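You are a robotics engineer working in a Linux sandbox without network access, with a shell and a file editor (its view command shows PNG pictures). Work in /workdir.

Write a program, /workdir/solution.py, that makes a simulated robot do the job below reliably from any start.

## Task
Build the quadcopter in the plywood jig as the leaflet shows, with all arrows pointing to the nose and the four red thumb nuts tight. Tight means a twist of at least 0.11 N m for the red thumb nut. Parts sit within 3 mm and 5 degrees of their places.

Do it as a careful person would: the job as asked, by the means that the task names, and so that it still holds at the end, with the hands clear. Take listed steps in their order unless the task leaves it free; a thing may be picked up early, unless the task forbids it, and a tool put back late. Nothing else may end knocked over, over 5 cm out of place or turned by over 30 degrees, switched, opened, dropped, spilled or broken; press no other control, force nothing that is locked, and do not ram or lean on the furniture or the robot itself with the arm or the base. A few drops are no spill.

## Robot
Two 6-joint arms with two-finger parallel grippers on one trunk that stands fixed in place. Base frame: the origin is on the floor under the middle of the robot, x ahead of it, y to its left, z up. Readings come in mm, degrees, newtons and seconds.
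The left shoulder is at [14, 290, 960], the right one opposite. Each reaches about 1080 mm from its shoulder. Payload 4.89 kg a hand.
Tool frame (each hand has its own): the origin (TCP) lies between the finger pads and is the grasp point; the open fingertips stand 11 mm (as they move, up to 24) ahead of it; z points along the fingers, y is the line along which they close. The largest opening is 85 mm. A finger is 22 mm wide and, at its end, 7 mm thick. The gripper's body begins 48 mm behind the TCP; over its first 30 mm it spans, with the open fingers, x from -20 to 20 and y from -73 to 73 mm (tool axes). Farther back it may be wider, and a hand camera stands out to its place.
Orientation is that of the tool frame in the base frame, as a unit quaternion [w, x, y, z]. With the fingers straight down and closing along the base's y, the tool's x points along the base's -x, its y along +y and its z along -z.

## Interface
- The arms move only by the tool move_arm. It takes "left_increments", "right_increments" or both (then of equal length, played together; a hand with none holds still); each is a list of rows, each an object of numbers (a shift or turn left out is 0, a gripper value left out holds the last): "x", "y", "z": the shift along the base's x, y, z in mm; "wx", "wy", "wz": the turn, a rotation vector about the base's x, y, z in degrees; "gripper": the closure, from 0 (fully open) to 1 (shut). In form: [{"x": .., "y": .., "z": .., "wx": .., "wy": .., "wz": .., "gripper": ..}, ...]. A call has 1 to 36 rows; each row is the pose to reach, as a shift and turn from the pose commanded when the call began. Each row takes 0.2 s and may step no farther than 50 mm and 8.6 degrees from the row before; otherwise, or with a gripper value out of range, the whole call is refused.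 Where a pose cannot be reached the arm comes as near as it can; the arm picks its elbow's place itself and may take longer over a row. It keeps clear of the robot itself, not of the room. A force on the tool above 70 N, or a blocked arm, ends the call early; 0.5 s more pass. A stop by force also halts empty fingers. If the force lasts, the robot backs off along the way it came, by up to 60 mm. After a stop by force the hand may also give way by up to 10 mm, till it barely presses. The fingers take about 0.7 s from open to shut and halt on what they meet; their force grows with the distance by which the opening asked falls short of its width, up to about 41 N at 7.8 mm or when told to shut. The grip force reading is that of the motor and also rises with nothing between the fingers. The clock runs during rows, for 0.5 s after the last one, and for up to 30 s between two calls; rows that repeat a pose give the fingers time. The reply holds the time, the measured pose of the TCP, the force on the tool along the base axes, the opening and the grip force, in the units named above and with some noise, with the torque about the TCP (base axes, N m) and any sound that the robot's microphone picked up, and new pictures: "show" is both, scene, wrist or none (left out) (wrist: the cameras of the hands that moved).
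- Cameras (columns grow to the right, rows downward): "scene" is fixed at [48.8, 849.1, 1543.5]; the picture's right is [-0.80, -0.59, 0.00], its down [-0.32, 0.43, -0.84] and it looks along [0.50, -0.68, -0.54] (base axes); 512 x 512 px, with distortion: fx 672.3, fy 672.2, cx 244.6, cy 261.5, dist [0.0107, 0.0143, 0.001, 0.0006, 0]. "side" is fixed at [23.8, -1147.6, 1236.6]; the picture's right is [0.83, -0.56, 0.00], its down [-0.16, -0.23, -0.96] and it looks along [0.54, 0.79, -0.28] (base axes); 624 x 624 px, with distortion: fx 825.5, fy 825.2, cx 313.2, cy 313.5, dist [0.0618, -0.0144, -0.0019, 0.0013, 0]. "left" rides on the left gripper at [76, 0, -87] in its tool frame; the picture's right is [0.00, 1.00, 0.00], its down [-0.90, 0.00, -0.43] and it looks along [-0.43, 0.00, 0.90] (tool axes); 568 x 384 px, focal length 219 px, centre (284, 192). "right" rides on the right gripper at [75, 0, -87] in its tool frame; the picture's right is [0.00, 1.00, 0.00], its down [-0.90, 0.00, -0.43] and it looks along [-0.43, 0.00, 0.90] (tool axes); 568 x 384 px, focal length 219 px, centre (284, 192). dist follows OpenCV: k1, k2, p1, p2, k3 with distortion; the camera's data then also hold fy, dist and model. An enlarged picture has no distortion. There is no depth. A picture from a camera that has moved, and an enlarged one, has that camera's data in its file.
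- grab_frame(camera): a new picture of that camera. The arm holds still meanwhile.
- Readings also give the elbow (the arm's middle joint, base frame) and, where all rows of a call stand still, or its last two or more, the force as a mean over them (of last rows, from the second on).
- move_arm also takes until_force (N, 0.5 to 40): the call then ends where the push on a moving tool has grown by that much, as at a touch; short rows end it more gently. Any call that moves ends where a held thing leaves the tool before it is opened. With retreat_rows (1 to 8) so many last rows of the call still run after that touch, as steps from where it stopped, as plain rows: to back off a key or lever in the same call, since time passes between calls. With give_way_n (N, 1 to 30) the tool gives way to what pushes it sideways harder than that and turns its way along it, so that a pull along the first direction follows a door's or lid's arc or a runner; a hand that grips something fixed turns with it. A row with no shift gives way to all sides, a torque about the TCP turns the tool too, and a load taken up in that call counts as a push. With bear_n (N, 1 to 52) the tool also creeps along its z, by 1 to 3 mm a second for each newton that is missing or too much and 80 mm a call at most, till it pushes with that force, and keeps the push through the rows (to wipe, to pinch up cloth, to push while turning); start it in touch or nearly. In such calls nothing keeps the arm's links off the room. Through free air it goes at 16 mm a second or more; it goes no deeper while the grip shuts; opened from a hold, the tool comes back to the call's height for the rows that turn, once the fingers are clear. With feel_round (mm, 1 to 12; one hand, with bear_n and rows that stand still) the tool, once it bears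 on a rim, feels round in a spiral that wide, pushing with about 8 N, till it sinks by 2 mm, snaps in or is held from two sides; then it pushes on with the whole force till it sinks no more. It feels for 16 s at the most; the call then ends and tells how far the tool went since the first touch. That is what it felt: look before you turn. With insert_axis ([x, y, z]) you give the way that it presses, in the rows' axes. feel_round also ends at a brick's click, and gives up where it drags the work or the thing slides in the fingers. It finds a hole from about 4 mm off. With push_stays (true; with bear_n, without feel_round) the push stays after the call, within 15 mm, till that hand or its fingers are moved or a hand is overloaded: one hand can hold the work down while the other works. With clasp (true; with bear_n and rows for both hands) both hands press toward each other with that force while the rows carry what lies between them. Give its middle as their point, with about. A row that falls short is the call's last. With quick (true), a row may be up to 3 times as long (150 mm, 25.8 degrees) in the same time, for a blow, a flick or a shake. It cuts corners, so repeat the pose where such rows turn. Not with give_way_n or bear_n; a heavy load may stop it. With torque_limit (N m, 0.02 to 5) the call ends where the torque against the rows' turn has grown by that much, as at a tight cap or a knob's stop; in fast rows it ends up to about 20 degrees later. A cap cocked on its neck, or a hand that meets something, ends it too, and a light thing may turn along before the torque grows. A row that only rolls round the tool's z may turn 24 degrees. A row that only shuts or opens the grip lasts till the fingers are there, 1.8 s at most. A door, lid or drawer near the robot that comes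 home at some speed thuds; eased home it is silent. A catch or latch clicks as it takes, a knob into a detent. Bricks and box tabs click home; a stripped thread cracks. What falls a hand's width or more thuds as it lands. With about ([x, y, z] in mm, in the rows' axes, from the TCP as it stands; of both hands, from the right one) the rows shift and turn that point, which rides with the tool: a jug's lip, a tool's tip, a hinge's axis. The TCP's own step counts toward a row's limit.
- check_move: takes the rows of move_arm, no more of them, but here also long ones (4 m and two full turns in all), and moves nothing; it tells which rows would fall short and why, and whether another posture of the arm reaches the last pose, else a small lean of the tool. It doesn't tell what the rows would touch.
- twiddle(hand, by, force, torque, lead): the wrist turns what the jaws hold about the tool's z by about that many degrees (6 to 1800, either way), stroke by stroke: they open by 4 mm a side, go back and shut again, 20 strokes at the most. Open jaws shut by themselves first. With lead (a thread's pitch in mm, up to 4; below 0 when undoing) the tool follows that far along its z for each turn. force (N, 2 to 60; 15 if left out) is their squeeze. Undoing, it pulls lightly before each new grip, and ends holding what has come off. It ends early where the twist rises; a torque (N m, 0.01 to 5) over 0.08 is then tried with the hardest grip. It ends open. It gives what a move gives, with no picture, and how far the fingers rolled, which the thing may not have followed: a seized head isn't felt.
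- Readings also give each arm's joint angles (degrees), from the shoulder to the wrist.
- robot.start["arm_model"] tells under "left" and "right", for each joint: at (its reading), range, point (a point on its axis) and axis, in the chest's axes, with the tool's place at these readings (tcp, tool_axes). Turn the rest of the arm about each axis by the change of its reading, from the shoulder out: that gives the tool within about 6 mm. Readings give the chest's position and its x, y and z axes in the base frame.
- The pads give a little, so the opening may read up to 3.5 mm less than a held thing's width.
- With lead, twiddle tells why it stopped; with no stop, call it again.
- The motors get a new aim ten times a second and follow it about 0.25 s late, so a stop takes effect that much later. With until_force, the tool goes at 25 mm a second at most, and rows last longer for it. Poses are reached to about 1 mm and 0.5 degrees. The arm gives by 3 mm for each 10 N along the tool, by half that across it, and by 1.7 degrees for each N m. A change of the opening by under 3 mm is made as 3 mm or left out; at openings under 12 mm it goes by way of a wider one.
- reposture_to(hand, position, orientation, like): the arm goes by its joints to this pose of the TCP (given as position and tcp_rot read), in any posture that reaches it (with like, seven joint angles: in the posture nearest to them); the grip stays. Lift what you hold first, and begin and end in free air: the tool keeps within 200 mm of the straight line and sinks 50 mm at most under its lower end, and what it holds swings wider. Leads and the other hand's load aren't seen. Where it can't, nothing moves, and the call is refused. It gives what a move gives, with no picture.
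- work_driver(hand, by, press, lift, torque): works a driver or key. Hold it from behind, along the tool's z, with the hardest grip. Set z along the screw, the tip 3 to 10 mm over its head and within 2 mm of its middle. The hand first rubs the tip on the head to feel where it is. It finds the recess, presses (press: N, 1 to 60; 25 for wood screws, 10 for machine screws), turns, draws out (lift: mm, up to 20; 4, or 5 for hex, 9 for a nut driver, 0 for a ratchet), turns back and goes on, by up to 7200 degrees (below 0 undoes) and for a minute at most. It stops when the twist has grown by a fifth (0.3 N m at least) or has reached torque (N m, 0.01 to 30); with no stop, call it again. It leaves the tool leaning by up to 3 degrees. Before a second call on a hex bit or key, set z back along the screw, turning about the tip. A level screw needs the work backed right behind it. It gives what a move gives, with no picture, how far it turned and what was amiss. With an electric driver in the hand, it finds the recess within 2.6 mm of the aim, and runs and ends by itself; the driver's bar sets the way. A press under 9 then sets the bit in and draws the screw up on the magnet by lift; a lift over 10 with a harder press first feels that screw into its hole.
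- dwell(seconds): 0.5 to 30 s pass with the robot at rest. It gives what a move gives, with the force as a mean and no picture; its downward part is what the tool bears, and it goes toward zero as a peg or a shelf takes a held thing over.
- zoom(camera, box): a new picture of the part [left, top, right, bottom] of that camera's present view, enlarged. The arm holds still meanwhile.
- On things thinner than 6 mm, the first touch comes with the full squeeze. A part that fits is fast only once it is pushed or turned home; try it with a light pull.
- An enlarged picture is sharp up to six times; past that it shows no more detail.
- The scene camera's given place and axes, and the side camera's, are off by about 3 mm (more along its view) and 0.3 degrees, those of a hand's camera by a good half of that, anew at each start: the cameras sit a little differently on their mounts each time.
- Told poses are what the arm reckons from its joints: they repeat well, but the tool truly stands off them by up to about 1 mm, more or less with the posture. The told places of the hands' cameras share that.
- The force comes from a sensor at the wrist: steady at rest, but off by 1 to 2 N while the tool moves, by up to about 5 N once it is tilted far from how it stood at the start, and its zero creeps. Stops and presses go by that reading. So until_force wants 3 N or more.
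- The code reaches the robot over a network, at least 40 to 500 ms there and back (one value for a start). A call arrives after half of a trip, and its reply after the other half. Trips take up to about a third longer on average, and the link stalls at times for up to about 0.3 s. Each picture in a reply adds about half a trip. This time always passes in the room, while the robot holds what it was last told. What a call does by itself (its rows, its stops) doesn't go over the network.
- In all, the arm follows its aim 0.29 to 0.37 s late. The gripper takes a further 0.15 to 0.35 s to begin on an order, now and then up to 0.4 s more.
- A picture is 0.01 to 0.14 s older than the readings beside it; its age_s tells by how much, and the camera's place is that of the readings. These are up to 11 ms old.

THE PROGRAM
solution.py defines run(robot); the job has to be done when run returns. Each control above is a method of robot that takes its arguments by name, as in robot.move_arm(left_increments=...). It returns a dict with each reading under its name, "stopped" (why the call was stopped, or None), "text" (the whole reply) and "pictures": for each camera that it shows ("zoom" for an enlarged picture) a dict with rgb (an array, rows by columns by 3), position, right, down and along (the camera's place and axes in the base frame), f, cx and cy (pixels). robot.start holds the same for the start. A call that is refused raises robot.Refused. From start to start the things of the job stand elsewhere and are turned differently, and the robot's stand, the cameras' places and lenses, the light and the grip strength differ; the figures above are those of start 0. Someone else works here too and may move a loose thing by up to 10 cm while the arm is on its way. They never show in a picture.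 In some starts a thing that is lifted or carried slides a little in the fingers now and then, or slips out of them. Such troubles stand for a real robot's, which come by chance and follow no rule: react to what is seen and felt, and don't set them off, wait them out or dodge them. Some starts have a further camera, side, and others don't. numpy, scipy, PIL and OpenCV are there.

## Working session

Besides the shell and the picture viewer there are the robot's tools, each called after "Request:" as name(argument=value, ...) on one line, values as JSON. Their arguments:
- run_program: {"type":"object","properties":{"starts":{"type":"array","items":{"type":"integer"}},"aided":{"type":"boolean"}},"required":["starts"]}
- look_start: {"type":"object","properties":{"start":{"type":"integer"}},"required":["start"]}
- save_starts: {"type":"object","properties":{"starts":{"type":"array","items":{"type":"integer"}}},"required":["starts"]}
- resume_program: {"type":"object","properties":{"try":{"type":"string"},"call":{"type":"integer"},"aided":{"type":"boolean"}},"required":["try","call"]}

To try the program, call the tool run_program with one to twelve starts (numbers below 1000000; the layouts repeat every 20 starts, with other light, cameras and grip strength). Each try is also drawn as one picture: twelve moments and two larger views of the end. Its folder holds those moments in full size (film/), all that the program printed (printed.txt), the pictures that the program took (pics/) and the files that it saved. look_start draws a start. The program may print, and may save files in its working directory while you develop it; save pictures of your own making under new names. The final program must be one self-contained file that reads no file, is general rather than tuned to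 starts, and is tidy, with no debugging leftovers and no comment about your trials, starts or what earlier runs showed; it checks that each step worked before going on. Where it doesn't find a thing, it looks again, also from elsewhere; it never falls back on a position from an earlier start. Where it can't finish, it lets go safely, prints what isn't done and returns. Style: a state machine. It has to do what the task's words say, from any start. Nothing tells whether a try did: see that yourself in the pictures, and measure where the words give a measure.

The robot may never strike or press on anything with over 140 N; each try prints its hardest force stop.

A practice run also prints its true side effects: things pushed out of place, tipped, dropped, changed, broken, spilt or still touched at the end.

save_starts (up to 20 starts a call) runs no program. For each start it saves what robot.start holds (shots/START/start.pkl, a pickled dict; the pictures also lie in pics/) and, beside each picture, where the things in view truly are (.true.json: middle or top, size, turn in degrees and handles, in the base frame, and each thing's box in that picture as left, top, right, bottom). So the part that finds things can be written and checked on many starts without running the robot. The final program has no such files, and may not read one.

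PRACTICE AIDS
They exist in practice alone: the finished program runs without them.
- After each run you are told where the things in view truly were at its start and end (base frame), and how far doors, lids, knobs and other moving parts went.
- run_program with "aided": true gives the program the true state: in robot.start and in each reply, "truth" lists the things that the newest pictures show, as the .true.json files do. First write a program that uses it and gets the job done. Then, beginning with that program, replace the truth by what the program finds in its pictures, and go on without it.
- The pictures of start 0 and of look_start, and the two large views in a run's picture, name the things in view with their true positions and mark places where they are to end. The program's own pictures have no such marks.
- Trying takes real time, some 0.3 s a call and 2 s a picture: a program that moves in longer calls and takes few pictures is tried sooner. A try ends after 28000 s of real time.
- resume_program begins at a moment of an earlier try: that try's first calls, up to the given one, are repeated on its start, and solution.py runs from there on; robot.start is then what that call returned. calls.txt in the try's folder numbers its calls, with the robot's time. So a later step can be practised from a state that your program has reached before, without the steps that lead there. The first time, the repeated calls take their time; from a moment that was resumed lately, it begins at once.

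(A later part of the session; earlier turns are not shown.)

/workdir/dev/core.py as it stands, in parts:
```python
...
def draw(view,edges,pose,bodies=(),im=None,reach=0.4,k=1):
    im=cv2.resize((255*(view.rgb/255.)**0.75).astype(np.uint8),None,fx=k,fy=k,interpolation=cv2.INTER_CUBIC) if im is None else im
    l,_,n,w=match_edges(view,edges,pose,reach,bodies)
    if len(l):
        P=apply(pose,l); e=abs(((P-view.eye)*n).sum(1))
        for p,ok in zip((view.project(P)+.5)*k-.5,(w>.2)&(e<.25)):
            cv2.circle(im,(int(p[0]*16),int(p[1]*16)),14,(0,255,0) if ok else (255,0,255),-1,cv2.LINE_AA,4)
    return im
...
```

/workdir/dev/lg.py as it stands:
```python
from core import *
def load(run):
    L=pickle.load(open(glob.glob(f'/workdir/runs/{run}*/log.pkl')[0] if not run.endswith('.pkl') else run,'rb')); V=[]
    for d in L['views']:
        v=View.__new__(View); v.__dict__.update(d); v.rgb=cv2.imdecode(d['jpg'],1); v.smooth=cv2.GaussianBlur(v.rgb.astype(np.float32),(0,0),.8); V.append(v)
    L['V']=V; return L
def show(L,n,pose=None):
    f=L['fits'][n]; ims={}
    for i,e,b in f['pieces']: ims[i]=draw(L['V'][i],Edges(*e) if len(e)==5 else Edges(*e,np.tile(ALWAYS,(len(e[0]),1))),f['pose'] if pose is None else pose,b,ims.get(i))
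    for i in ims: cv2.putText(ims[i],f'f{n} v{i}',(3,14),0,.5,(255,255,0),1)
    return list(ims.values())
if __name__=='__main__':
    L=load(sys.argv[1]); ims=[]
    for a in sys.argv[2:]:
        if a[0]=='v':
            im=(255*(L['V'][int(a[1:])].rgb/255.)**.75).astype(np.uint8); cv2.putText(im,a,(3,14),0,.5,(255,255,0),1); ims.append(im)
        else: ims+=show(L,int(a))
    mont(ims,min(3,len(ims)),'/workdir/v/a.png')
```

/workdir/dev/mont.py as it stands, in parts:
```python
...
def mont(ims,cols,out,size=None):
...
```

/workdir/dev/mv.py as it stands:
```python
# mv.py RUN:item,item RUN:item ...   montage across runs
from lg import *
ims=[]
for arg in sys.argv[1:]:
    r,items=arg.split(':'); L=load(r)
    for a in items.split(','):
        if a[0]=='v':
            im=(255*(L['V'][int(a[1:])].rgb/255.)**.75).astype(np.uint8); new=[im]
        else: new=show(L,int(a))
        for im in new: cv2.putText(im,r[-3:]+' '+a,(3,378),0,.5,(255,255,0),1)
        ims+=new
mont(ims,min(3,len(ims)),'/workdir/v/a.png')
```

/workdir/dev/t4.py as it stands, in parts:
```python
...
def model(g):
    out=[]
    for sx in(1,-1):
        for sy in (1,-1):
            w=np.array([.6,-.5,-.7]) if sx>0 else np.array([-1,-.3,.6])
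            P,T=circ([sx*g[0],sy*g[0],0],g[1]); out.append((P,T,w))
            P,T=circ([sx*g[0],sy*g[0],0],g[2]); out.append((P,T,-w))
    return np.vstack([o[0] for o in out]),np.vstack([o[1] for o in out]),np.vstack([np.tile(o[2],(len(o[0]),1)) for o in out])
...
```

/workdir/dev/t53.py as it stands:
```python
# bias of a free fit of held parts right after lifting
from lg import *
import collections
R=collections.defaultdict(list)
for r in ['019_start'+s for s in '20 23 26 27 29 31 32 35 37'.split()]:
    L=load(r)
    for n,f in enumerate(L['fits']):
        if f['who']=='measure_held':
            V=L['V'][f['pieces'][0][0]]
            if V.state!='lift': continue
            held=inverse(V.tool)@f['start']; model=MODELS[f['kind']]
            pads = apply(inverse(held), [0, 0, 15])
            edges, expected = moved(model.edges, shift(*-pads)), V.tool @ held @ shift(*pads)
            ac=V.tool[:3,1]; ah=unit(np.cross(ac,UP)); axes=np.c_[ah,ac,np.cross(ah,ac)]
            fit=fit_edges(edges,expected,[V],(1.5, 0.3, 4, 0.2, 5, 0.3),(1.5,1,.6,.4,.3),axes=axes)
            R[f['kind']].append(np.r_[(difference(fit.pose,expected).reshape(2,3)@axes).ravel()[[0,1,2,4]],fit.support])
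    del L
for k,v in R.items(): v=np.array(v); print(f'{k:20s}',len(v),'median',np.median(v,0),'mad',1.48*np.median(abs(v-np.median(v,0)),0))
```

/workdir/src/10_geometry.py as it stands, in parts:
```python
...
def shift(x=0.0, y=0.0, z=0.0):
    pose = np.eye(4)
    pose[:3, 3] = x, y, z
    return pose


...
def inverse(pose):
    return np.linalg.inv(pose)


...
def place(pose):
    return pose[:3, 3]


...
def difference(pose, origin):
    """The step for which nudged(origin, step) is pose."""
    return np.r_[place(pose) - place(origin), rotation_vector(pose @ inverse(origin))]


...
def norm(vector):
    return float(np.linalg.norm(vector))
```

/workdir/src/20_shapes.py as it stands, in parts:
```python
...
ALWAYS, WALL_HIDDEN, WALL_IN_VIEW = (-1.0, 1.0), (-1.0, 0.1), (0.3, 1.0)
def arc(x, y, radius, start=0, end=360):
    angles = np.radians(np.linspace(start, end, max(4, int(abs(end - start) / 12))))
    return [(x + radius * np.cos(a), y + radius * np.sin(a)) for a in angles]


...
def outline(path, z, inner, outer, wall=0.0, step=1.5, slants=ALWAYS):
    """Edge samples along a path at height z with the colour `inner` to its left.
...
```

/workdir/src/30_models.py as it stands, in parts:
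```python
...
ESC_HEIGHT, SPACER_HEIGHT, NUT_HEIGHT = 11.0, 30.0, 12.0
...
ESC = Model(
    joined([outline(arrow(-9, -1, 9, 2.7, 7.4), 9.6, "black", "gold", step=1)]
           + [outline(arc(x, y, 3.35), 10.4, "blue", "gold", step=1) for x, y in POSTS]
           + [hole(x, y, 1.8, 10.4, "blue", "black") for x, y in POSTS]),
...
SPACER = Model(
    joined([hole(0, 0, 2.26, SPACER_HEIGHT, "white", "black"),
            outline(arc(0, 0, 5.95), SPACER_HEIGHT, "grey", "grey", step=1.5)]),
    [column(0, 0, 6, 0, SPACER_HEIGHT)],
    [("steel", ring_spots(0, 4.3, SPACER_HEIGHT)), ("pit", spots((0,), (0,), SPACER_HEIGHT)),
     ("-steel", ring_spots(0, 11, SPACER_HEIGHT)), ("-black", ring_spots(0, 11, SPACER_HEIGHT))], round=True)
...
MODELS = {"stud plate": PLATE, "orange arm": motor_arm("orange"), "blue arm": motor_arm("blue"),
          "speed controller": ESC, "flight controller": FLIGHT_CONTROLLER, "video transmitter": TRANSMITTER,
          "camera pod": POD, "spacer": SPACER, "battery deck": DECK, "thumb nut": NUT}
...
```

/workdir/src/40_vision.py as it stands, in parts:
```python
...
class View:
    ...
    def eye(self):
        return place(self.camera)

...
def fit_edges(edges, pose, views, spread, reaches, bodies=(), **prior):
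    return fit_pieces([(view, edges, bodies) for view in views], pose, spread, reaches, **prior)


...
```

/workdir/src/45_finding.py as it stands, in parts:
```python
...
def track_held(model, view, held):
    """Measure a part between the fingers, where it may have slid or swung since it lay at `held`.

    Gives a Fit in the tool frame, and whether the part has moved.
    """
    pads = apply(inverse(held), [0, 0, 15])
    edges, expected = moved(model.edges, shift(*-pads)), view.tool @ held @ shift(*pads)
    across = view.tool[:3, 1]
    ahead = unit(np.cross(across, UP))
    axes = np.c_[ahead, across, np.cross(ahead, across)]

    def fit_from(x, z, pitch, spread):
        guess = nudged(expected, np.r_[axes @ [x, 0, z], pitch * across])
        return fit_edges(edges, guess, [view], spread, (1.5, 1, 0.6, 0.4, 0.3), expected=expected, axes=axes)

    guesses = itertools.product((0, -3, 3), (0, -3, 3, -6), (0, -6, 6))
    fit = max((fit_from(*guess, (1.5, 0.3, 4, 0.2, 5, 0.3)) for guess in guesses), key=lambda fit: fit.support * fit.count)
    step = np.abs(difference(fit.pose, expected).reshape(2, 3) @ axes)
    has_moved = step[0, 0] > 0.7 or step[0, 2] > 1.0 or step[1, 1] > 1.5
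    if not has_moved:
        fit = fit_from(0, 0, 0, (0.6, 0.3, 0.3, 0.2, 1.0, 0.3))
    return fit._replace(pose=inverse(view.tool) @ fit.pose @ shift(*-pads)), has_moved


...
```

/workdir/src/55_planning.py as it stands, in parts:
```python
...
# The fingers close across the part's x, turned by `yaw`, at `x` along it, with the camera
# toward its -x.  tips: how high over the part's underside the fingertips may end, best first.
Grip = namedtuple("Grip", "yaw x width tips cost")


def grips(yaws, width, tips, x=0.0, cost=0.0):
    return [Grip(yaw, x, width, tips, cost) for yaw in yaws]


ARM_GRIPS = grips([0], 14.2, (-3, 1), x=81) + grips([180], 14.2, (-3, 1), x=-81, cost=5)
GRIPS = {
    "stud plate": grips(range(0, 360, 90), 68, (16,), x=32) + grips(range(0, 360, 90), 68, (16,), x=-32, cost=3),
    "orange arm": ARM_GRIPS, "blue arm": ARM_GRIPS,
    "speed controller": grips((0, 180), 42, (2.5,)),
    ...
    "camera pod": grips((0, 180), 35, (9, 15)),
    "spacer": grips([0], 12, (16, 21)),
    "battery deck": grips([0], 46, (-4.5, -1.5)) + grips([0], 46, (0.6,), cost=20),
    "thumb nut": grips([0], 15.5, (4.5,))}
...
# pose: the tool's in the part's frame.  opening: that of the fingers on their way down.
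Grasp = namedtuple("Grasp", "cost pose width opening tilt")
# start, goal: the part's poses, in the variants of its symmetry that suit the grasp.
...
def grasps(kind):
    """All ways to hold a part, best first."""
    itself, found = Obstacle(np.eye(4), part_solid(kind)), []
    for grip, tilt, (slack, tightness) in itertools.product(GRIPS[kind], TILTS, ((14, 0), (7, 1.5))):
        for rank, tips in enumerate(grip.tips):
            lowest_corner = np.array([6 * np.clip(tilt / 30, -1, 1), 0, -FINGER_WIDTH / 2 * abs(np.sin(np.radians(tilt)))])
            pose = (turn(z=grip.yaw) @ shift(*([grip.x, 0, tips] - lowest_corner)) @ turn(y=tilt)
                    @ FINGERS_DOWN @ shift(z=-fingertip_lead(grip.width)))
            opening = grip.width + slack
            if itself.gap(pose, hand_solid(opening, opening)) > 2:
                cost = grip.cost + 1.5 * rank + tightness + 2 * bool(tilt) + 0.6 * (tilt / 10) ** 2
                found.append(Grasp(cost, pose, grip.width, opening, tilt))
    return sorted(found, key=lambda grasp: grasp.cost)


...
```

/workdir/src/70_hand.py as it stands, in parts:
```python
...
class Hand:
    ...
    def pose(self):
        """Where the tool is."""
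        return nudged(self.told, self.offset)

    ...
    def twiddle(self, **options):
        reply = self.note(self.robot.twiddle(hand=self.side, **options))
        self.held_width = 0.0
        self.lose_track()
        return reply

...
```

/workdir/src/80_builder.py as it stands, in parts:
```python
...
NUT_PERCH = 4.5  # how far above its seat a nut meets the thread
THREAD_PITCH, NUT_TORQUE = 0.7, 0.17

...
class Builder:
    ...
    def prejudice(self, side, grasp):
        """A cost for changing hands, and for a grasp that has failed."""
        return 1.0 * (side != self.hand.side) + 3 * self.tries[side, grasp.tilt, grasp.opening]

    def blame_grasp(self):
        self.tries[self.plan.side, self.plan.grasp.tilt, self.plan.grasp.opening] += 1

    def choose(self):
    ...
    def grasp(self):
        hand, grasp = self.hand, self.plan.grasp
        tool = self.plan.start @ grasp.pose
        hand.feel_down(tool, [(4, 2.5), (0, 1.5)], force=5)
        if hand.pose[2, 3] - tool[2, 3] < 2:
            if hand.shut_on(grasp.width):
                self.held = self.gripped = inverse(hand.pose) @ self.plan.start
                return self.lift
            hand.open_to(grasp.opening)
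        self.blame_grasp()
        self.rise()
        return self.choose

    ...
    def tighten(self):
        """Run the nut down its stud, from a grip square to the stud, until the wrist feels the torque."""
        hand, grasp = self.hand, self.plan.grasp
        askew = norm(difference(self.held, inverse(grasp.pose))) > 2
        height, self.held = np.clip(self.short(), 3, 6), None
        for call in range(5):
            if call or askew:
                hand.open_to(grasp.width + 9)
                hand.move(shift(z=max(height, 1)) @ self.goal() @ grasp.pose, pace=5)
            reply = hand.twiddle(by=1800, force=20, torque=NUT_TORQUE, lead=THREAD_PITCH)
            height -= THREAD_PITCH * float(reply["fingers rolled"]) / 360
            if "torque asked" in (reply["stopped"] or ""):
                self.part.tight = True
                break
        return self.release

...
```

View /workdir/v/a.png

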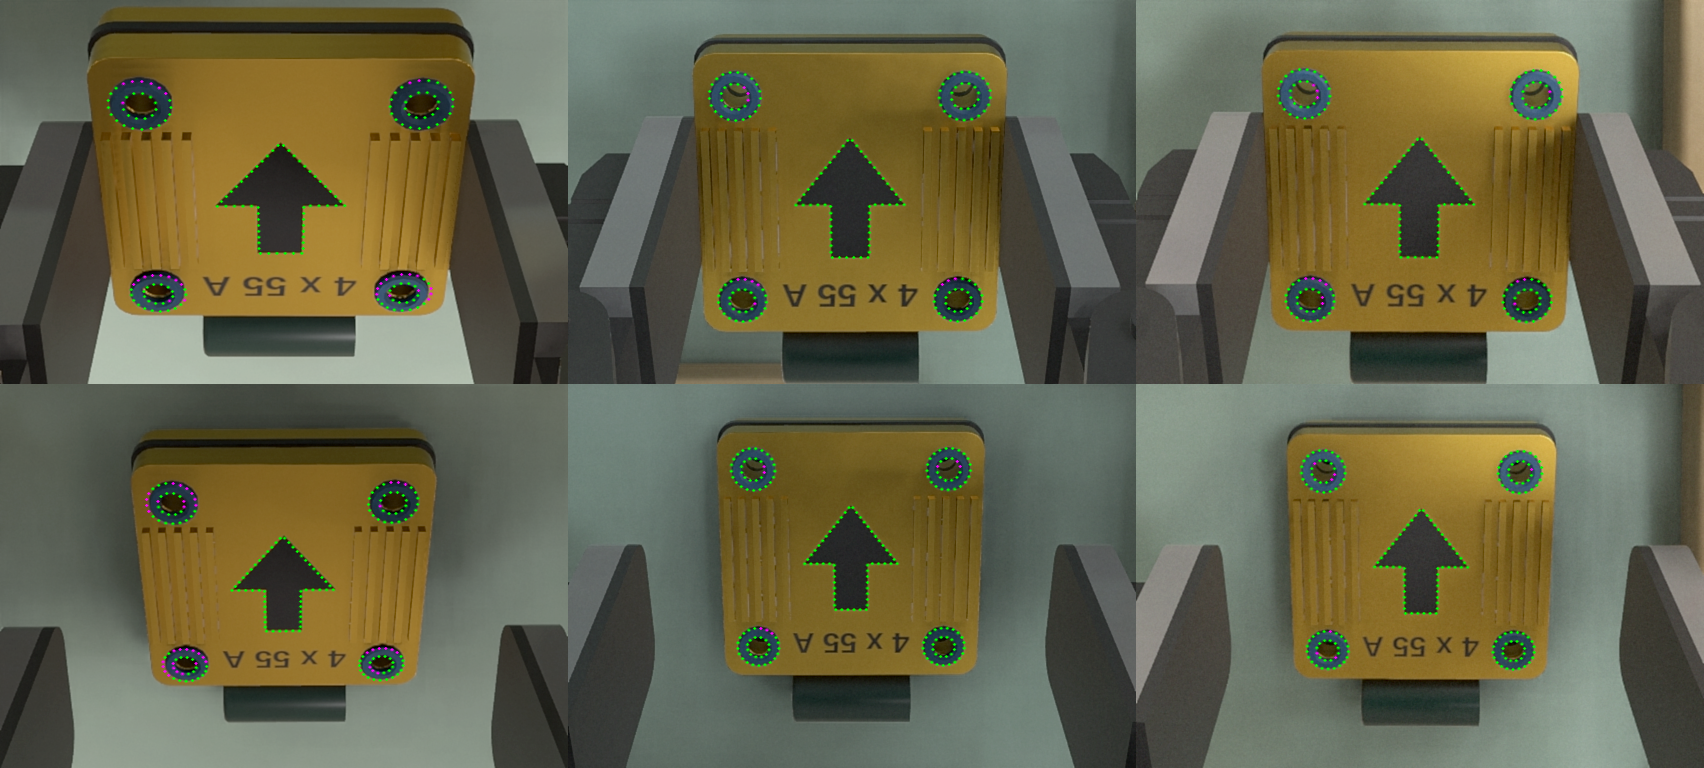

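```bash
cd /workdir; sed -i 's/outline(arrow(-9, -1, 9, 2.7, 7.4), 9.6, "black", "gold", step=1)/outline(arrow(-9, -0.9, 9, 2.7, 7.5), 9.5, "black", "gold", step=1)/; s/outline(arc(x, y, 3.35), 10.4, "blue", "gold", step=1)/outline(arc(x, y, 3.35), 10.4, "blue", "gold", 0.8, step=1)/' src/30_models.py; cd dev; python t53.py | grep -E "speed|video"; for r in 27 37 35 32; do grep -B8 -A3 -E "SHORT spacer.* (3[89]|4[01])\.[0-9]* " ../runs/019_start$r/debug.txt | grep -E "SHORT|held|move_arm" | sed 's/  */ /g' | cut -c1-200; echo; done; sed -n '/^\[25[0-9]/,/^\[286/p' ../runs/019_start26/debug.txt | grep -E "SHORT|held|move_arm|text" | sed 's/  */ /g' | cut -c1-330
```

```text
speed controller     10 median [0.02 0.07 0.04 0.05 0.99] mad [0.27 0.29 0.29 0.14 0.01]
video transmitter    11 median [-0.2  -0.09  0.34  0.04  0.97] mad [0.29 0.04 0.33 0.17 0.02]
[277 554] fit#130 measure_held v[119] sup 0.96 n 28 d [-0.82 0.04 0.37 0.01 1.6 -0. ] at [ 897.14 -274.63 769.67] MOVED [-0.22 -0.26 1.6 ]
[279 561] fit#131 measure_held v[120] sup 0.96 n 28 d [-0.01 0.02 0. 0. 0.04 -0. ] at [802.6 162.67 833.62] 
[283 563] fit#134 measure_held v[123] sup 0.96 n 28 d [-0.02 0.03 -0. 0. 0.05 -0. ] at [804.25 162.57 815.3 ] 
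[284 568] move_arm {'until_force': 5} pos [798.8, 162.9, 856.4] F [0.4, 0.5, 1.0] T [-0.1, 0.06, -0.06] w 12.0 | stopped in row 15 35
[284 568] SHORT spacer [ 0.43 0.58 40.55 0.02 0.04 -0.09] rise 40.5
[285 575] move_arm {'until_force': 10} pos [798.6, 163.0, 816.1] F [0.3, 1.1, 1.4] T [-0.1, 0.03, -0.07] w 12.0 | stopped in row 29 29
[285 575] SHORT spacer [ 0.32 0.68 0.25 0.02 -0.08 -0.09] rise 40.5

[232 497] fit#108 measure_held v[103] sup 0.89 n 28 d [ 0.07 -0.03 0.01 -0. 0.01 -0. ] at [ 749.59 -159.99 769.13] 
[234 501] fit#109 measure_held v[104] sup 0.93 n 28 d [ 0.08 0.03 0.02 -0.01 0.01 -0. ] at [754.63 -2.06 834.25] 
[238 504] fit#112 measure_held v[107] sup 0.93 n 28 d [ 0.1 0.06 0.02 -0. 0. -0. ] at [754.89 -2.1 815.78] 
[239 509] move_arm {'until_force': 5} pos [753.8, -1.9, 847.8] F [0.6, -0.6, -1.2] T [0.08, 0.08, -0.01] w 12.0 | stopped in row 16 36
[239 509] SHORT spacer [ 0.21 0.32 38.86 -0.04 -0.19 0.1 ] rise 40.5
[240 516] move_arm {'until_force': 10} pos [753.5, -1.9, 808.8] F [0.2, -0.2, 0.5] T [0.05, -0.03, 0.0] w 12.0 | stopped in row 27 27
[240 516] SHORT spacer [-0.01 0.35 -0.14 0.01 -0.29 0.1 ] rise 40.5

[225 433] fit#105 measure_held v[99] sup 0.93 n 28 d [-0.03 0.03 -0.01 0. 0.01 -0. ] at [511.37 118.28 769.21] 
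[227 438] fit#106 measure_held v[100] sup 0.89 n 28 d [ 0.01 0.03 -0.01 -0.01 -0. -0. ] at [716.82 128.51 833.08] 
[231 440] fit#109 measure_held v[103] sup 0.96 n 28 d [ 0.02 0.04 -0.01 -0.02 0. -0. ] at [717.62 128.38 816.1 ] 
[232 445] move_arm {'until_force': 5} pos [718.5, 129.2, 846.7] F [-0.7, 1.0, 0.3] T [-0.15, -0.05, 0.0] w 11.5 | stopped in row 15 35
[232 445] SHORT spacer [ 0.06 0.03 38.93 0.06 0.02 -0.1 ] rise 40.5
[233 451] move_arm {'until_force': 10} pos [718.3, 128.7, 807.7] F [-0.5, 0.5, 1.5] T [-0.11, -0.02, 0.05] w 11.5 | stopped in row 27 27
[233 451] SHORT spacer [-0.14 -0.47 -0.07 0.06 0.02 -0.1 ] rise 40.5

[226 463] fit#103 measure_held v[99] sup 0.93 n 28 d [-0.04 -0.03 -0.01 0. -0.01 0. ] at [673.25 -80.46 769.8 ] 
[228 467] fit#104 measure_held v[100] sup 0.93 n 28 d [-0.01 -0.06 -0.01 0.06 -0.06 0. ] at [803.41 -50.65 834.3 ] 
[232 469] fit#107 measure_held v[103] sup 0.96 n 28 d [-0.02 -0.04 -0.01 0. -0. 0. ] at [803.28 -50.6 816.81] 
[233 474] move_arm {'until_force': 5} pos [805.0, -51.8, 849.5] F [-0.2, 0.1, 0.8] T [-0.02, 0.03, -0.03] w 11.6 | stopped in row 16 36
[233 474] SHORT spacer [ 0.62 -0.31 39.92 -0.09 -0.01 -0.26] rise 40.5
[234 481] move_arm {'until_force': 10} pos [804.1, -52.0, 809.6] F [-0.1, 0.6, 0.9] T [-0.05, -0.02, -0.03] w 11.2 | stopped in row 28 28
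[234 481] SHORT spacer [-0.28 -0.51 0.02 -0.09 -0.01 -0.26] rise 40.5

[251 485] fit#117 measure_held v[111] sup 0.93 n 28 d [-0.49 0.28 -0.1 0.75 1.33 0. ] at [420.72 3.41 770.21] MOVED [-0.11 0.11 1.53]
[253 491] fit#118 measure_held v[112] sup 1.00 n 28 d [-0.01 -0.01 -0. 0. -0.06 -0. ] at [673.92 174.05 835. ] 
[257 493] fit#121 measure_held v[115] sup 1.00 n 28 d [-0.19 -0. -0.04 0. -0.09 -0. ] at [672.96 174.51 815.97] 
[258 497] move_arm {'until_force': 5} pos [673.3, 173.8, 849.2] F [0.1, -0.9, 1.3] T [0.14, -0.02, 0.02] w 12.0 | stopped in row 15 36
[258 497] SHORT spacer [ 0.6 0.16 40.69 0.3 0.15 -0.11] rise 40.5
[259 500] move_arm {'until_force': 10} pos [673.1, 173.7, 846.7] F [0.2, -1.3, -0.4] T [0.2, -0.01, -0.02] w 12.0 | stopped in row 10 29
[259 500] SHORT spacer [ 0.4 0.06 38.19 0.3 0.15 -0.11] rise 40.5
[260 500] fit#122 measure_held v[116] sup 0.79 n 28 d [ 0.22 -0.02 3.05 -0. 0.65 0.01] at [674.04 174.33 809.93] MOVED [-0.59 -3.03 0.65]
[260 500] SHORT spacer [ 0.71 0.22 41.25 0.36 0.91 -0.11] rise 40.5
[263 503] fit#123 measure_held v[117] sup 0.61 n 28 d [ 0.01 -0. 0. 0. 0.01 0. ] at [673.28 174.26 835. ] 
[267 506] fit#126 measure_held v[120] sup 0.79 n 28 d [ 0.01 -0.01 0. 0. 0.01 0. ] at [673.37 174.46 815.87] 
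[268 510] move_arm {'until_force': 5} pos [671.2, 174.6, 847.6] F [-0.2, -1.1, 0.6] T [0.16, -0.1, 0.04] w 12.0 | stopped in row 14 35
[268 510] SHORT spacer [ 0.08 0.22 41.63 -0.12 0.08 0.04] rise 40.5
[269 513] move_arm {'until_force': 10} pos [671.2, 174.6, 847.1] F [0.0, -0.9, 0.0] T [0.16, -0.03, 0.02] w 12.0 | stopped in row 10 30
[269 513] SHORT spacer [ 0. 0.22 41.12 -0.12 0.19 0.04] rise 40.5
[270 513] fit#127 measure_held v[121] sup 0.57 n 28 d [-0.05 0.02 -0.01 -0. 0.01 0. ] at [672.8 174.93 810.04] 
[270 513] SHORT spacer [-0.01 0.54 41.28 -0.14 -0. 0.02] rise 40.5
[271 527] move_arm {'bear_n': 9, 'feel_round': 4, 'insert_axis': [0, 0, -1]} pos [665.4, 176.2, 830.7] F [-0.9, -0.1, 1.8] T [0.12, -0.08, 0.02] w 11.2 | stopped in row 3 (left hand): it sank and bears again, or is held from two sides; the commanded pose is now the measured one 3
[271 527] text the left tool went since the first touch: [-6.0, 1.9, -16.2]
[271 527] SHORT spacer [-5.81 2.29 24.88 0.09 -0. 0.02] rise 40.5
[274 530] fit#128 measure_held v[122] sup 0.61 n 28 d [ 0.36 0.02 0.09 -0. 0.06 0. ] at [673.51 173.83 834.91] 
[278 532] fit#131 measure_held v[125] sup 0.71 n 28 d [-0.28 -0.03 1.35 -0. 1.53 0. ] at [672.24 173.53 818.44] MOVED [-0.38 -1.34 1.53]
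[279 537] move_arm {'until_force': 5} pos [671.0, 173.0, 845.8] F [-0.3, -1.1, 1.3] T [0.16, -0.1, 0.01] w 11.2 | stopped in row 16 36
[279 537] SHORT spacer [ 0.93 -0.43 41.2 -0.42 -0.37 -0.03] rise 40.5
[280 540] move_arm {'until_force': 10} pos [671.2, 172.9, 845.8] F [0.3, -1.5, 1.7] T [0.2, -0.07, 0.03] w 11.2 | stopped in row 9 ( 29
[280 540] SHORT spacer [ 1.2 -0.53 41.2 -0.42 -0.49 -0.03] rise 40.5
[281 540] fit#132 measure_held v[126] sup 0.71 n 28 d [-0.1 -0.02 -0.03 0. -0.04 -0. ] at [673.59 172.99 809.92] 
[281 540] SHORT spacer [ 1.5 -0.58 40.63 -0.28 -0.45 0.02] rise 40.5
[282 547] move_arm {'bear_n': 9, 'feel_round': 4, 'insert_axis': [0, 0, -1]} pos [669.8, 173.4, 805.6] F [0.4, -0.6, 2.1] T [0.12, -0.03, 0.03] w 11.2 | stopped in row 3 (left hand): it sank and bears again, or is held from two sides; the commanded pose is now the measured one 3
[282 547] text the left tool went since the first touch: [-1.3, 0.6, -40.0]
[282 547] SHORT spacer [ 1.25 -0.08 0.51 -0.28 -2.28 0.01] rise 40.5
[290 560] move_arm {'until_force': 5} pos [523.7, 135.1, 780.1] F [-0.2, -1.3, 0.6] T [0.2, -0.04, 0.02] w 26.5 | 14
[293 563] fit#138 measure_held v[130] sup 0.93 n 28 d [-0.14 -0.03 -0.03 0. -0.06 0. ] at [523.45 135.86 769.08] 
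[295 568] fit#139 measure_held v[131] sup 0.96 n 28 d [-0.03 0.11 -0.02 -0.09 -0. -0. ] at [716.54 219.47 835.18] 
[299 570] fit#142 measure_held v[134] sup 1.00 n 28 d [-0.04 0.14 -0.03 -0.08 -0. 0. ] at [718.15 219.44 815.51] 
[300 579] move_arm {'until_force': 5} pos [717.1, 218.4, 809.1] F [-0.1, -1.1, 1.2] T [0.17, -0.07, 0.02] w 12.0 | stopped in row 33 35
[300 579] SHORT spacer [0.21 0.14 0.2 0.14 0.11 0.24] rise 40.5
[308 593] move_arm {'until_force': 5} pos [541.8, -108.9, 773.8] F [-0.3, -1.0, 0.0] T [0.15, -0.04, -0.02] w 60.1 | 14
[311 598] fit#148 measure_held v[138] sup 0.96 n 261 d [ 0.05 -0.11 -0.19 -0.29 -0.25 0.05] at [ 541.61 -108.1 783.86] 
[313 604] fit#149 measure_held v[139] sup 0.91 n 261 d [ 0.05 -0.09 -0.14 -0.24 -0.23 0.03] at [718.26 173.93 834.08] 
[317 607] fit#152 measure_held v[142] sup 0.91 n 261 d [ 0.05 -0.09 -0.14 -0.2 -0.19 0.04] at [717.33 174. 816.59] 
[318 613] move_arm {'until_force': 5} pos [717.5, 172.8, 819.0] F [-0.7, -0.7, 0.7] T [0.1, -0.03, 0.04] w 46.1 | stopped in row 24 26
[318 613] SHORT battery deck [-0.11 -0.31 0.39 -0.03 -0.07 0.18] rise 10.5
[331 646] move_arm {'until_force': 5} pos [487.1, 20.6, 768.6] F [-0.4, -0.8, 0.6] T [0.14, -0.07, 0.02] w 29.5 | 14
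[334 649] fit#159 measure_held v[149] sup 0.94 n 48 d [ 0.18 0.11 0.01 -0.01 -0.02 -0. ] at [486.99 21.48 770.16] 
[336 655] fit#160 measure_held v[150] sup 1.00 n 49 d [-0.05 0.14 0.02 0.01 0. -0. ] at [718.24 218.75 834.03] 
[340 657] fit#163 measure_held v[153] sup 1.00 n 49 d [-0.05 0.15 0.02 0.01 -0. -0. ] at [718.15 218.9 816.8 ] 
[341 663] move_arm {'until_force': 5} pos [717.7, 218.9, 834.0] F [-0.6, -1.1, 0.9] T [0.19, -0.11, 0.02] w 16.0 | stopped in row 19 25
[341 663] SHORT thumb nut [ 0.6 -0.05 4.73 -0.28 0.03 0.05] rise 8.5
[342 728] text fingers rolled: 1100.0 / strokes: 7
[346 811] text fingers rolled: 1060.0 / strokes: 8 / stopped: it turns too hard, or the strokes slip, at about 0.16 N m
[350 887] text fingers rolled: 661.0 / strokes: 7 / stopped: the twist at the wrist rose to the torque asked for
[358 900] move_arm {'until_force': 5} pos [454.7, 60.2, 768.8] F [-0.5, -0.4, 1.1] T [0.09, -0.07, 0.02] w 29.3 | 14
[361 904] fit#169 measure_held v[157] sup 0.93 n 46 d [ 0.06 -0.17 0.02 -0.03 -0.02 -0. ] at [455.73 60.6 770.02] 
[363 910] fit#170 measure_held v[158] sup 1.00 n 46 d [ 0.21 0.09 0.02 0.03 -0.04 -0. ] at [763.65 173.64 834.28] 
[367 912] fit#173 measure_held v[161] sup 1.00 n 46 d [ 0.2 0.09 0.03 0.02 -0.02 -0. ] at [763.11 173.26 816.38] 
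[368 917] move_arm {'until_force': 5} pos [762.6, 172.9, 834.0] F [-0.5, -0.7, 1.7] T [0.14, -0.07, 0.02] w 15.5 | stopped in row 18 24
[368 917] SHORT thumb nut [ 0.15 0.31 4.48 -0.16 -0.08 0.24] rise 8.5
[369 982] text fingers rolled: 1100.0 / strokes: 7
[373 1057] text fingers rolled: 1100.0 / strokes: 7
[377 1141] text fingers rolled: 756.0 / strokes: 8 / stopped: the twist at the wrist rose to the torque asked for
[385 1153] move_arm {'until_force': 5} pos [561.3, 254.3, 768.6] F [-0.7, -0.4, 0.2] T [0.06, -0.08, 0.01] w 30.0 | 14
[388 1156] fit#179 measure_held v[165] sup 0.93 n 46 d [-0.03 -0.18 0.01 -0.04 -0.03 0. ] at [561.5 254.85 769.86] 
[390 1161] fit#180 measure_held v[166] sup 1.00 n 46 d [ 0.23 -0.05 0.03 0.02 -0.03 0. ] at [672.81 174.2 834.16] 
[394 1163] fit#183 measure_held v[169] sup 1.00 n 46 d [ 0.25 -0.04 0.02 0.02 -0.03 -0. ] at [672.65 174.22 816.38] 
[395 1168] move_arm {'until_force': 5} pos [672.7, 173.1, 834.1] F [-0.9, -1.1, 1.3] T [0.15, -0.11, -0.02] w 15.5 | stopped in row 18 24
[395 1168] SHORT thumb nut [ 0.02 0.05 4.6 0.2 -0.07 -0.17] rise 8.5
[396 1234] text fingers rolled: 1110.0 / strokes: 7
[400 1309] text fingers rolled: 1110.0 / strokes: 7
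[404 1352] text fingers rolled: 288.0 / strokes: 4 / stopped: the twist at the wrist rose to the torque asked for
[412 1369] move_arm {'until_force': 5} pos [761.7, -96.6, 770.8] F [0.4, -1.6, 1.1] T [0.18, 0.13, 0.09] w 29.3 | 14
[415 1372] fit#189 measure_held v[173] sup 0.43 n 49 d [-0.02 -0.03 0. -0.01 0.01 0. ] at [765.12 -92.24 769.55] 
[418 1387] fit#190 measure_held v[174] sup 0.36 n 50 d [ 0.07 0.07 0.01 0.02 -0.02 0. ] at [643.72 121.39 768.14] 
[419 1391] move_arm {'until_force': 4} pos [646.4, 125.3, 782.6] F [-0.5, -1.5, 1.8] T [0.23, -0.05, -0.04] w 16.0 | stopped in row 15 16
[426 1403] move_arm {'until_force': 5} pos [642.9, 122.6, 780.1] F [0.4, -1.2, 0.7] T [0.19, 0.1, 0.02] w 30.0 | 14
[429 1407] fit#194 measure_held v[177] sup 1.00 n 48 d [-0.01 0.02 -0. 0. -0.01 0. ] at [643.45 123.27 781.43] 
[431 1410] fit#195 measure_held v[178] sup 1.00 n 48 d [-0.01 0.01 0.02 0.03 -0.03 0. ] at [718.15 128.41 834.71] 
[435 1412] fit#198 measure_held v[181] sup 1.00 n 48 d [-0.01 0.01 0.02 0.02 -0.02 0. ] at [718.21 128.56 816.17] 
[436 1418] move_arm {'until_force': 5} pos [718.0, 127.9, 833.6] F [0.4, -1.3, 1.7] T [0.22, 0.09, 0.01] w 16.0 | stopped in row 19 25
[436 1418] SHORT thumb nut [ 0.61 0.3 4.46 0.07 0.15 -0.1 ] rise 8.5
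[437 1482] text fingers rolled: 1110.0 / strokes: 7
[441 1557] text fingers rolled: 1110.0 / strokes: 7
[445 1626] text fingers rolled: 750.0 / strokes: 7
[449 1696] text fingers rolled: 750.0 / strokes: 7
[453 1768] text fingers rolled: 930.0 / strokes: 6
```

```bash
cd /workdir/dev; python mv.py 019_start26:117,122,131,189,190,187 019_start27:130 019_start37:112 019_start35:109
```

```text
(no output)
```

View /workdir/v/a.png

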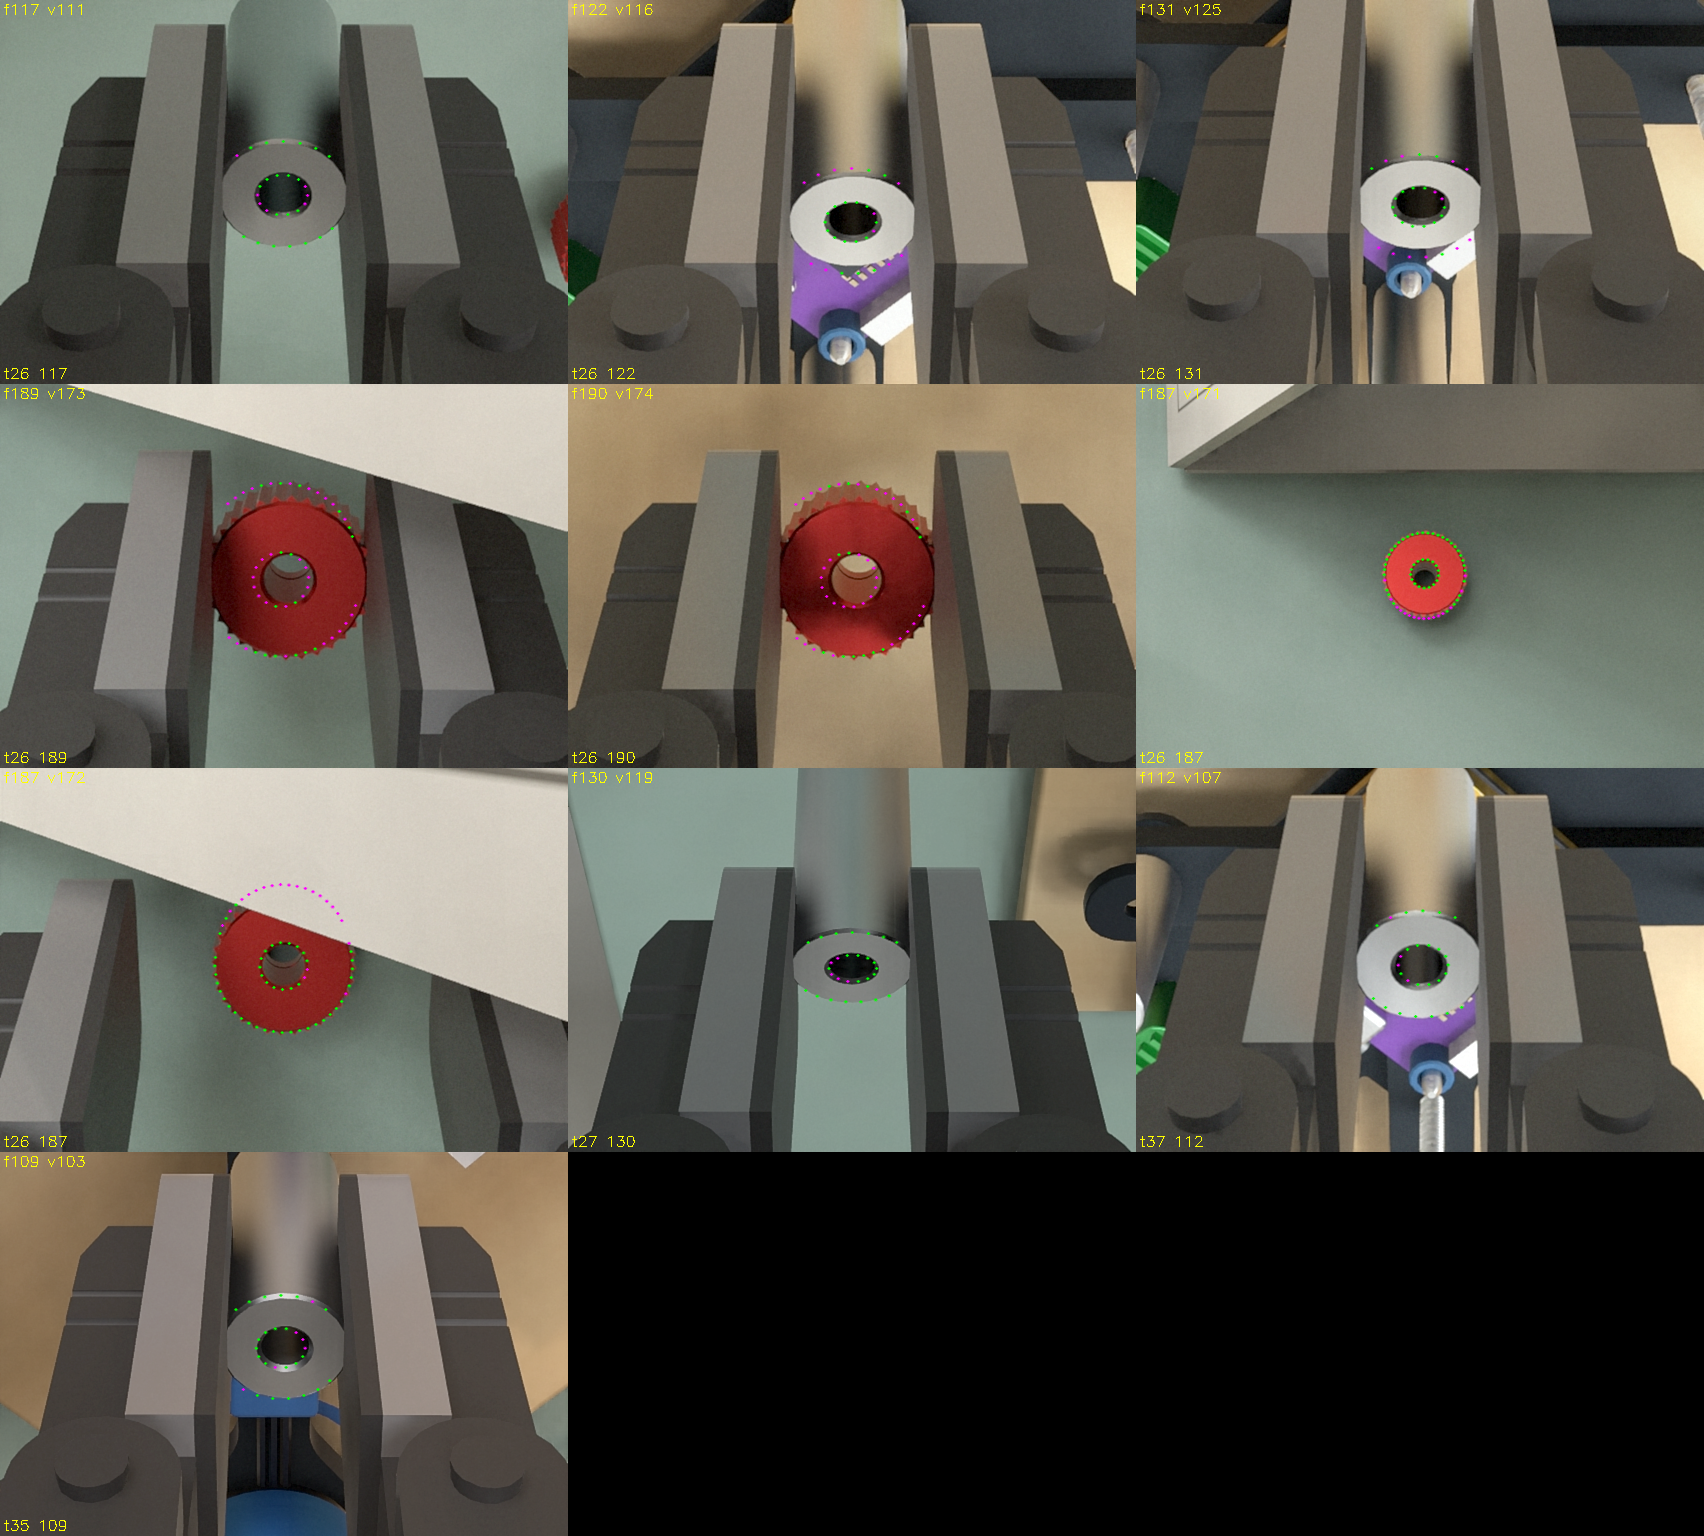

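```bash
cd /workdir/dev; cat > t55.py <<'P'
from lg import *
import collections
R=collections.defaultdict(list)
for r in ['019_start'+s for s in '20 23 26 27 29 31 32 35 37'.split()]:
    L=load(r)
    for n,f in enumerate(L['fits']):
        if f['who']=='measure_held':
            V=L['V'][f['pieces'][0][0]]
            if V.state!='lift': continue
            held=inverse(V.tool)@f['start']; model=MODELS[f['kind']]
            g=min(grasps(f['kind']),key=lambda g:norm(difference(held,inverse(g.pose))))
            fit=fit_edges(model.edges,f['pose'],[V],(.6,.6,.3,.3,.3,.6),(1.5,1,.6,.4,.3))
            a=difference(held@g.pose,np.eye(4)); b=difference(inverse(V.tool)@fit.pose@g.pose,np.eye(4))
            R[f['kind']].append(np.r_[a[[1,5]],b[[1,5]]])
    del L
for k,v in R.items(): v=np.array(v); print(f'{k:20s}',len(v),'start y,yaw rms',np.sqrt((v[:,:2]**2).mean(0)),'fit mean',v[:,2:].mean(0),'sd',v[:,2:].std(0),'corr',np.corrcoef(v[:,0],v[:,2])[0,1].round(2))
P
python t55.py
```

```text
stud plate           9 start y,yaw rms [0.41 0.09] fit mean [-0.01  0.03] sd [0.09 0.2 ] corr 0.3
orange arm           18 start y,yaw rms [0.29 0.11] fit mean [-0.03  0.04] sd [0.1  0.14] corr -0.0
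blue arm             18 start y,yaw rms [0.26 0.16] fit mean [-0.   -0.03] sd [0.06 0.17] corr -0.01
speed controller     10 start y,yaw rms [0.25 0.13] fit mean [0.02 0.07] sd [0.03 0.17] corr 0.27
flight controller    11 start y,yaw rms [0.24 0.09] fit mean [-0.01 -0.  ] sd [0.06 0.09] corr 0.34
camera pod           9 start y,yaw rms [0.38 0.15] fit mean [-0.01  0.03] sd [0.05 0.1 ] corr 0.81
video transmitter    11 start y,yaw rms [0.22 0.14] fit mean [0.14 0.  ] sd [0.14 0.14] corr 0.92
spacer               32 start y,yaw rms [0.26 0.12] fit mean [ 0.02 -0.02] sd [0.2  0.12] corr 0.91
battery deck         8 start y,yaw rms [0.24 0.11] fit mean [ 0.03 -0.05] sd [0.08 0.05] corr 0.69
thumb nut            33 start y,yaw rms [0.33 0.16] fit mean [-0.    0.03] sd [0.06 0.16] corr 0.67
```

```bash
cd /workdir; cp -r src dev/src_019; python - <<'P'
def sub(p,a,b):
    s=open('src/'+p).read(); assert s.count(a)==1,(p,a,s.count(a)); open('src/'+p,'w').write(s.replace(a,b))
# grips
sub('55_planning.py','''# toward its -x.  tips: how high over the part's underside the fingertips may end, best first.
Grip = namedtuple("Grip", "yaw x width tips cost")


def grips(yaws, width, tips, x=0.0, cost=0.0):
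    return [Grip(yaw, x, width, tips, cost) for yaw in yaws]


ARM_GRIPS = grips([0], 14.2, (-3, 1), x=81) + grips([180], 14.2, (-3, 1), x=-81, cost=5)
''','''# toward its -x.  tips: how high over the part's underside the fingertips may end, best first.
# deeper: how much lower they go where the ground lets them.
Grip = namedtuple("Grip", "yaw x width tips cost deeper")


def grips(yaws, width, tips, x=0.0, cost=0.0, deeper=0.0):
    return [Grip(yaw, x, width, tips, cost, deeper) for yaw in yaws]


ARM_GRIPS = [Grip(yaw, way * x, 14.2, (-3, 1), turned + outward, 0)
             for yaw, way, turned in ((0, 1, 0), (180, -1, 5)) for x, outward in ((81, 0), (111, 2.5))]
''')
sub('55_planning.py','grips([0], 12, (16, 21))','grips([0], 12, (9, 16, 21))')
sub('55_planning.py','grips([0], 46, (-4.5, -1.5)) + grips([0], 46, (0.6,), cost=20)','grips([0], 46, (1.5,), deeper=6)')
sub('55_planning.py','"cost pose width opening tilt")','"cost grip pose width opening tilt")')
sub('55_planning.py','Grasp(cost, pose, grip.width','Grasp(cost, grip, pose, grip.width')
sub('30_models.py','''            outline(arc(0, 0, 5.95), SPACER_HEIGHT, "grey", "grey", step=1.5)]),''','''            outline(arc(0, 0, 5.95), SPACER_HEIGHT, "grey", "grey", step=1),
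            outline(arc(0, 0, 5.95), 0.1, "grey", "grey", step=1, slants=WALL_IN_VIEW)]),''')
sub('45_finding.py','(0, -3, 3, -6), (0, -6, 6))','(0, -3, 3, -6), (0, -6, 6, -12, 12))')
sub('45_finding.py','(1.5, 0.3, 4, 0.2, 5, 0.3)','(1.5, 0.15, 4, 0.2, 6, 0.3)')
sub('45_finding.py','(0.6, 0.3, 0.3, 0.2, 1.0, 0.3)','(0.6, 0.15, 0.3, 0.2, 1.0, 0.3)')
b='80_builder.py'
sub(b,'''        return 1.0 * (side != self.hand.side) + 3 * self.tries[side, grasp.tilt, grasp.opening]

    def blame_grasp(self):
        self.tries[self.plan.side, self.plan.grasp.tilt, self.plan.grasp.opening] += 1
''','''        return 1.0 * (side != self.hand.side) + 3 * self.tries[grasp.grip] + 2 * self.tries[side, grasp.tilt, grasp.opening]

    def blame_grasp(self):
        grasp = self.plan.grasp
        self.tries.update([grasp.grip, (self.plan.side, grasp.tilt, grasp.opening)])
''')
sub(b,'''[(4, 2.5), (0, 1.5)], force=5)''','''[(4, 2.5), (-grasp.grip.deeper, 1.5)], force=5)''')
sub(b,'''                self.held = self.gripped = inverse(hand.pose) @ self.plan.start
''','''                held = inverse(hand.pose) @ self.plan.start
                self.held = self.gripped = shift(y=-place(held @ grasp.pose)[1]) @ held  # the fingers centre it
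''')
sub(b,'THREAD_PITCH, NUT_TORQUE = 0.7, 0.17','THREAD_PITCH, TIGHT_TORQUE, FINAL_TORQUE = 0.7, 0.125, 0.2')
sub(b,'torque=NUT_TORQUE, lead=THREAD_PITCH)','torque=TIGHT_TORQUE, lead=THREAD_PITCH)')
sub(b,'''                self.part.tight = True
''','''                hand.twiddle(by=120, force=20, torque=FINAL_TORQUE, lead=THREAD_PITCH)
                self.part.tight = True
''')
P
cd dev; sed -i 's/^R=collections.*/R=collections.defaultdict(list)/' t53.py; python t53.py | grep -E "spacer|nut"; cat > t56.py <<'P'
from lg import *
ims=[]
for r,ns in (('019_start26',(117,122,131)),('019_start27',(130,)),('019_start37',(112,)),('019_start35',(109,))):
    L=load(r)
    for n in ns:
        f=L['fits'][n]; V=L['V'][f['pieces'][0][0]]
        fit,mv=track_held(SPACER,V,inverse(V.tool)@f['start']); print(r,n,fit.support,fit.count,mv,difference(V.tool@fit.pose,f['start']))
        ims.append(draw(V,SPACER.edges,V.tool@fit.pose))
mont(ims,3,'/workdir/v/a.png')
P
python t56.py
```

```text
spacer               32 median [ 0.02 -0.01  0.24 -0.11  0.91] mad [0.05 0.04 0.23 0.46 0.04]
thumb nut            33 median [ 0.04  0.01 -0.   -0.08  0.94] mad [0.19 0.13 0.27 0.22 0.06]
019_start26 117 0.8823529411764706 34 False [-0.    0.   -0.   -0.03 -0.05 -0.  ]
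019_start26 122 1.0 34 True [-1.77 -0.02  2.29 -0.02  5.34  0.04]
019_start26 131 0.9117647058823529 34 True [-1.49 -0.01  0.53 -0.01  4.59  0.01]
019_start27 130 0.9714285714285714 35 True [-0.96  0.01  0.4   0.01  1.86 -0.  ]
019_start37 112 0.9411764705882353 34 False [ 0.11  0.1   0.03 -0.01  0.01 -0.  ]
019_start35 109 0.8857142857142857 35 False [ 0.01  0.05 -0.01 -0.03  0.    0.  ]
```

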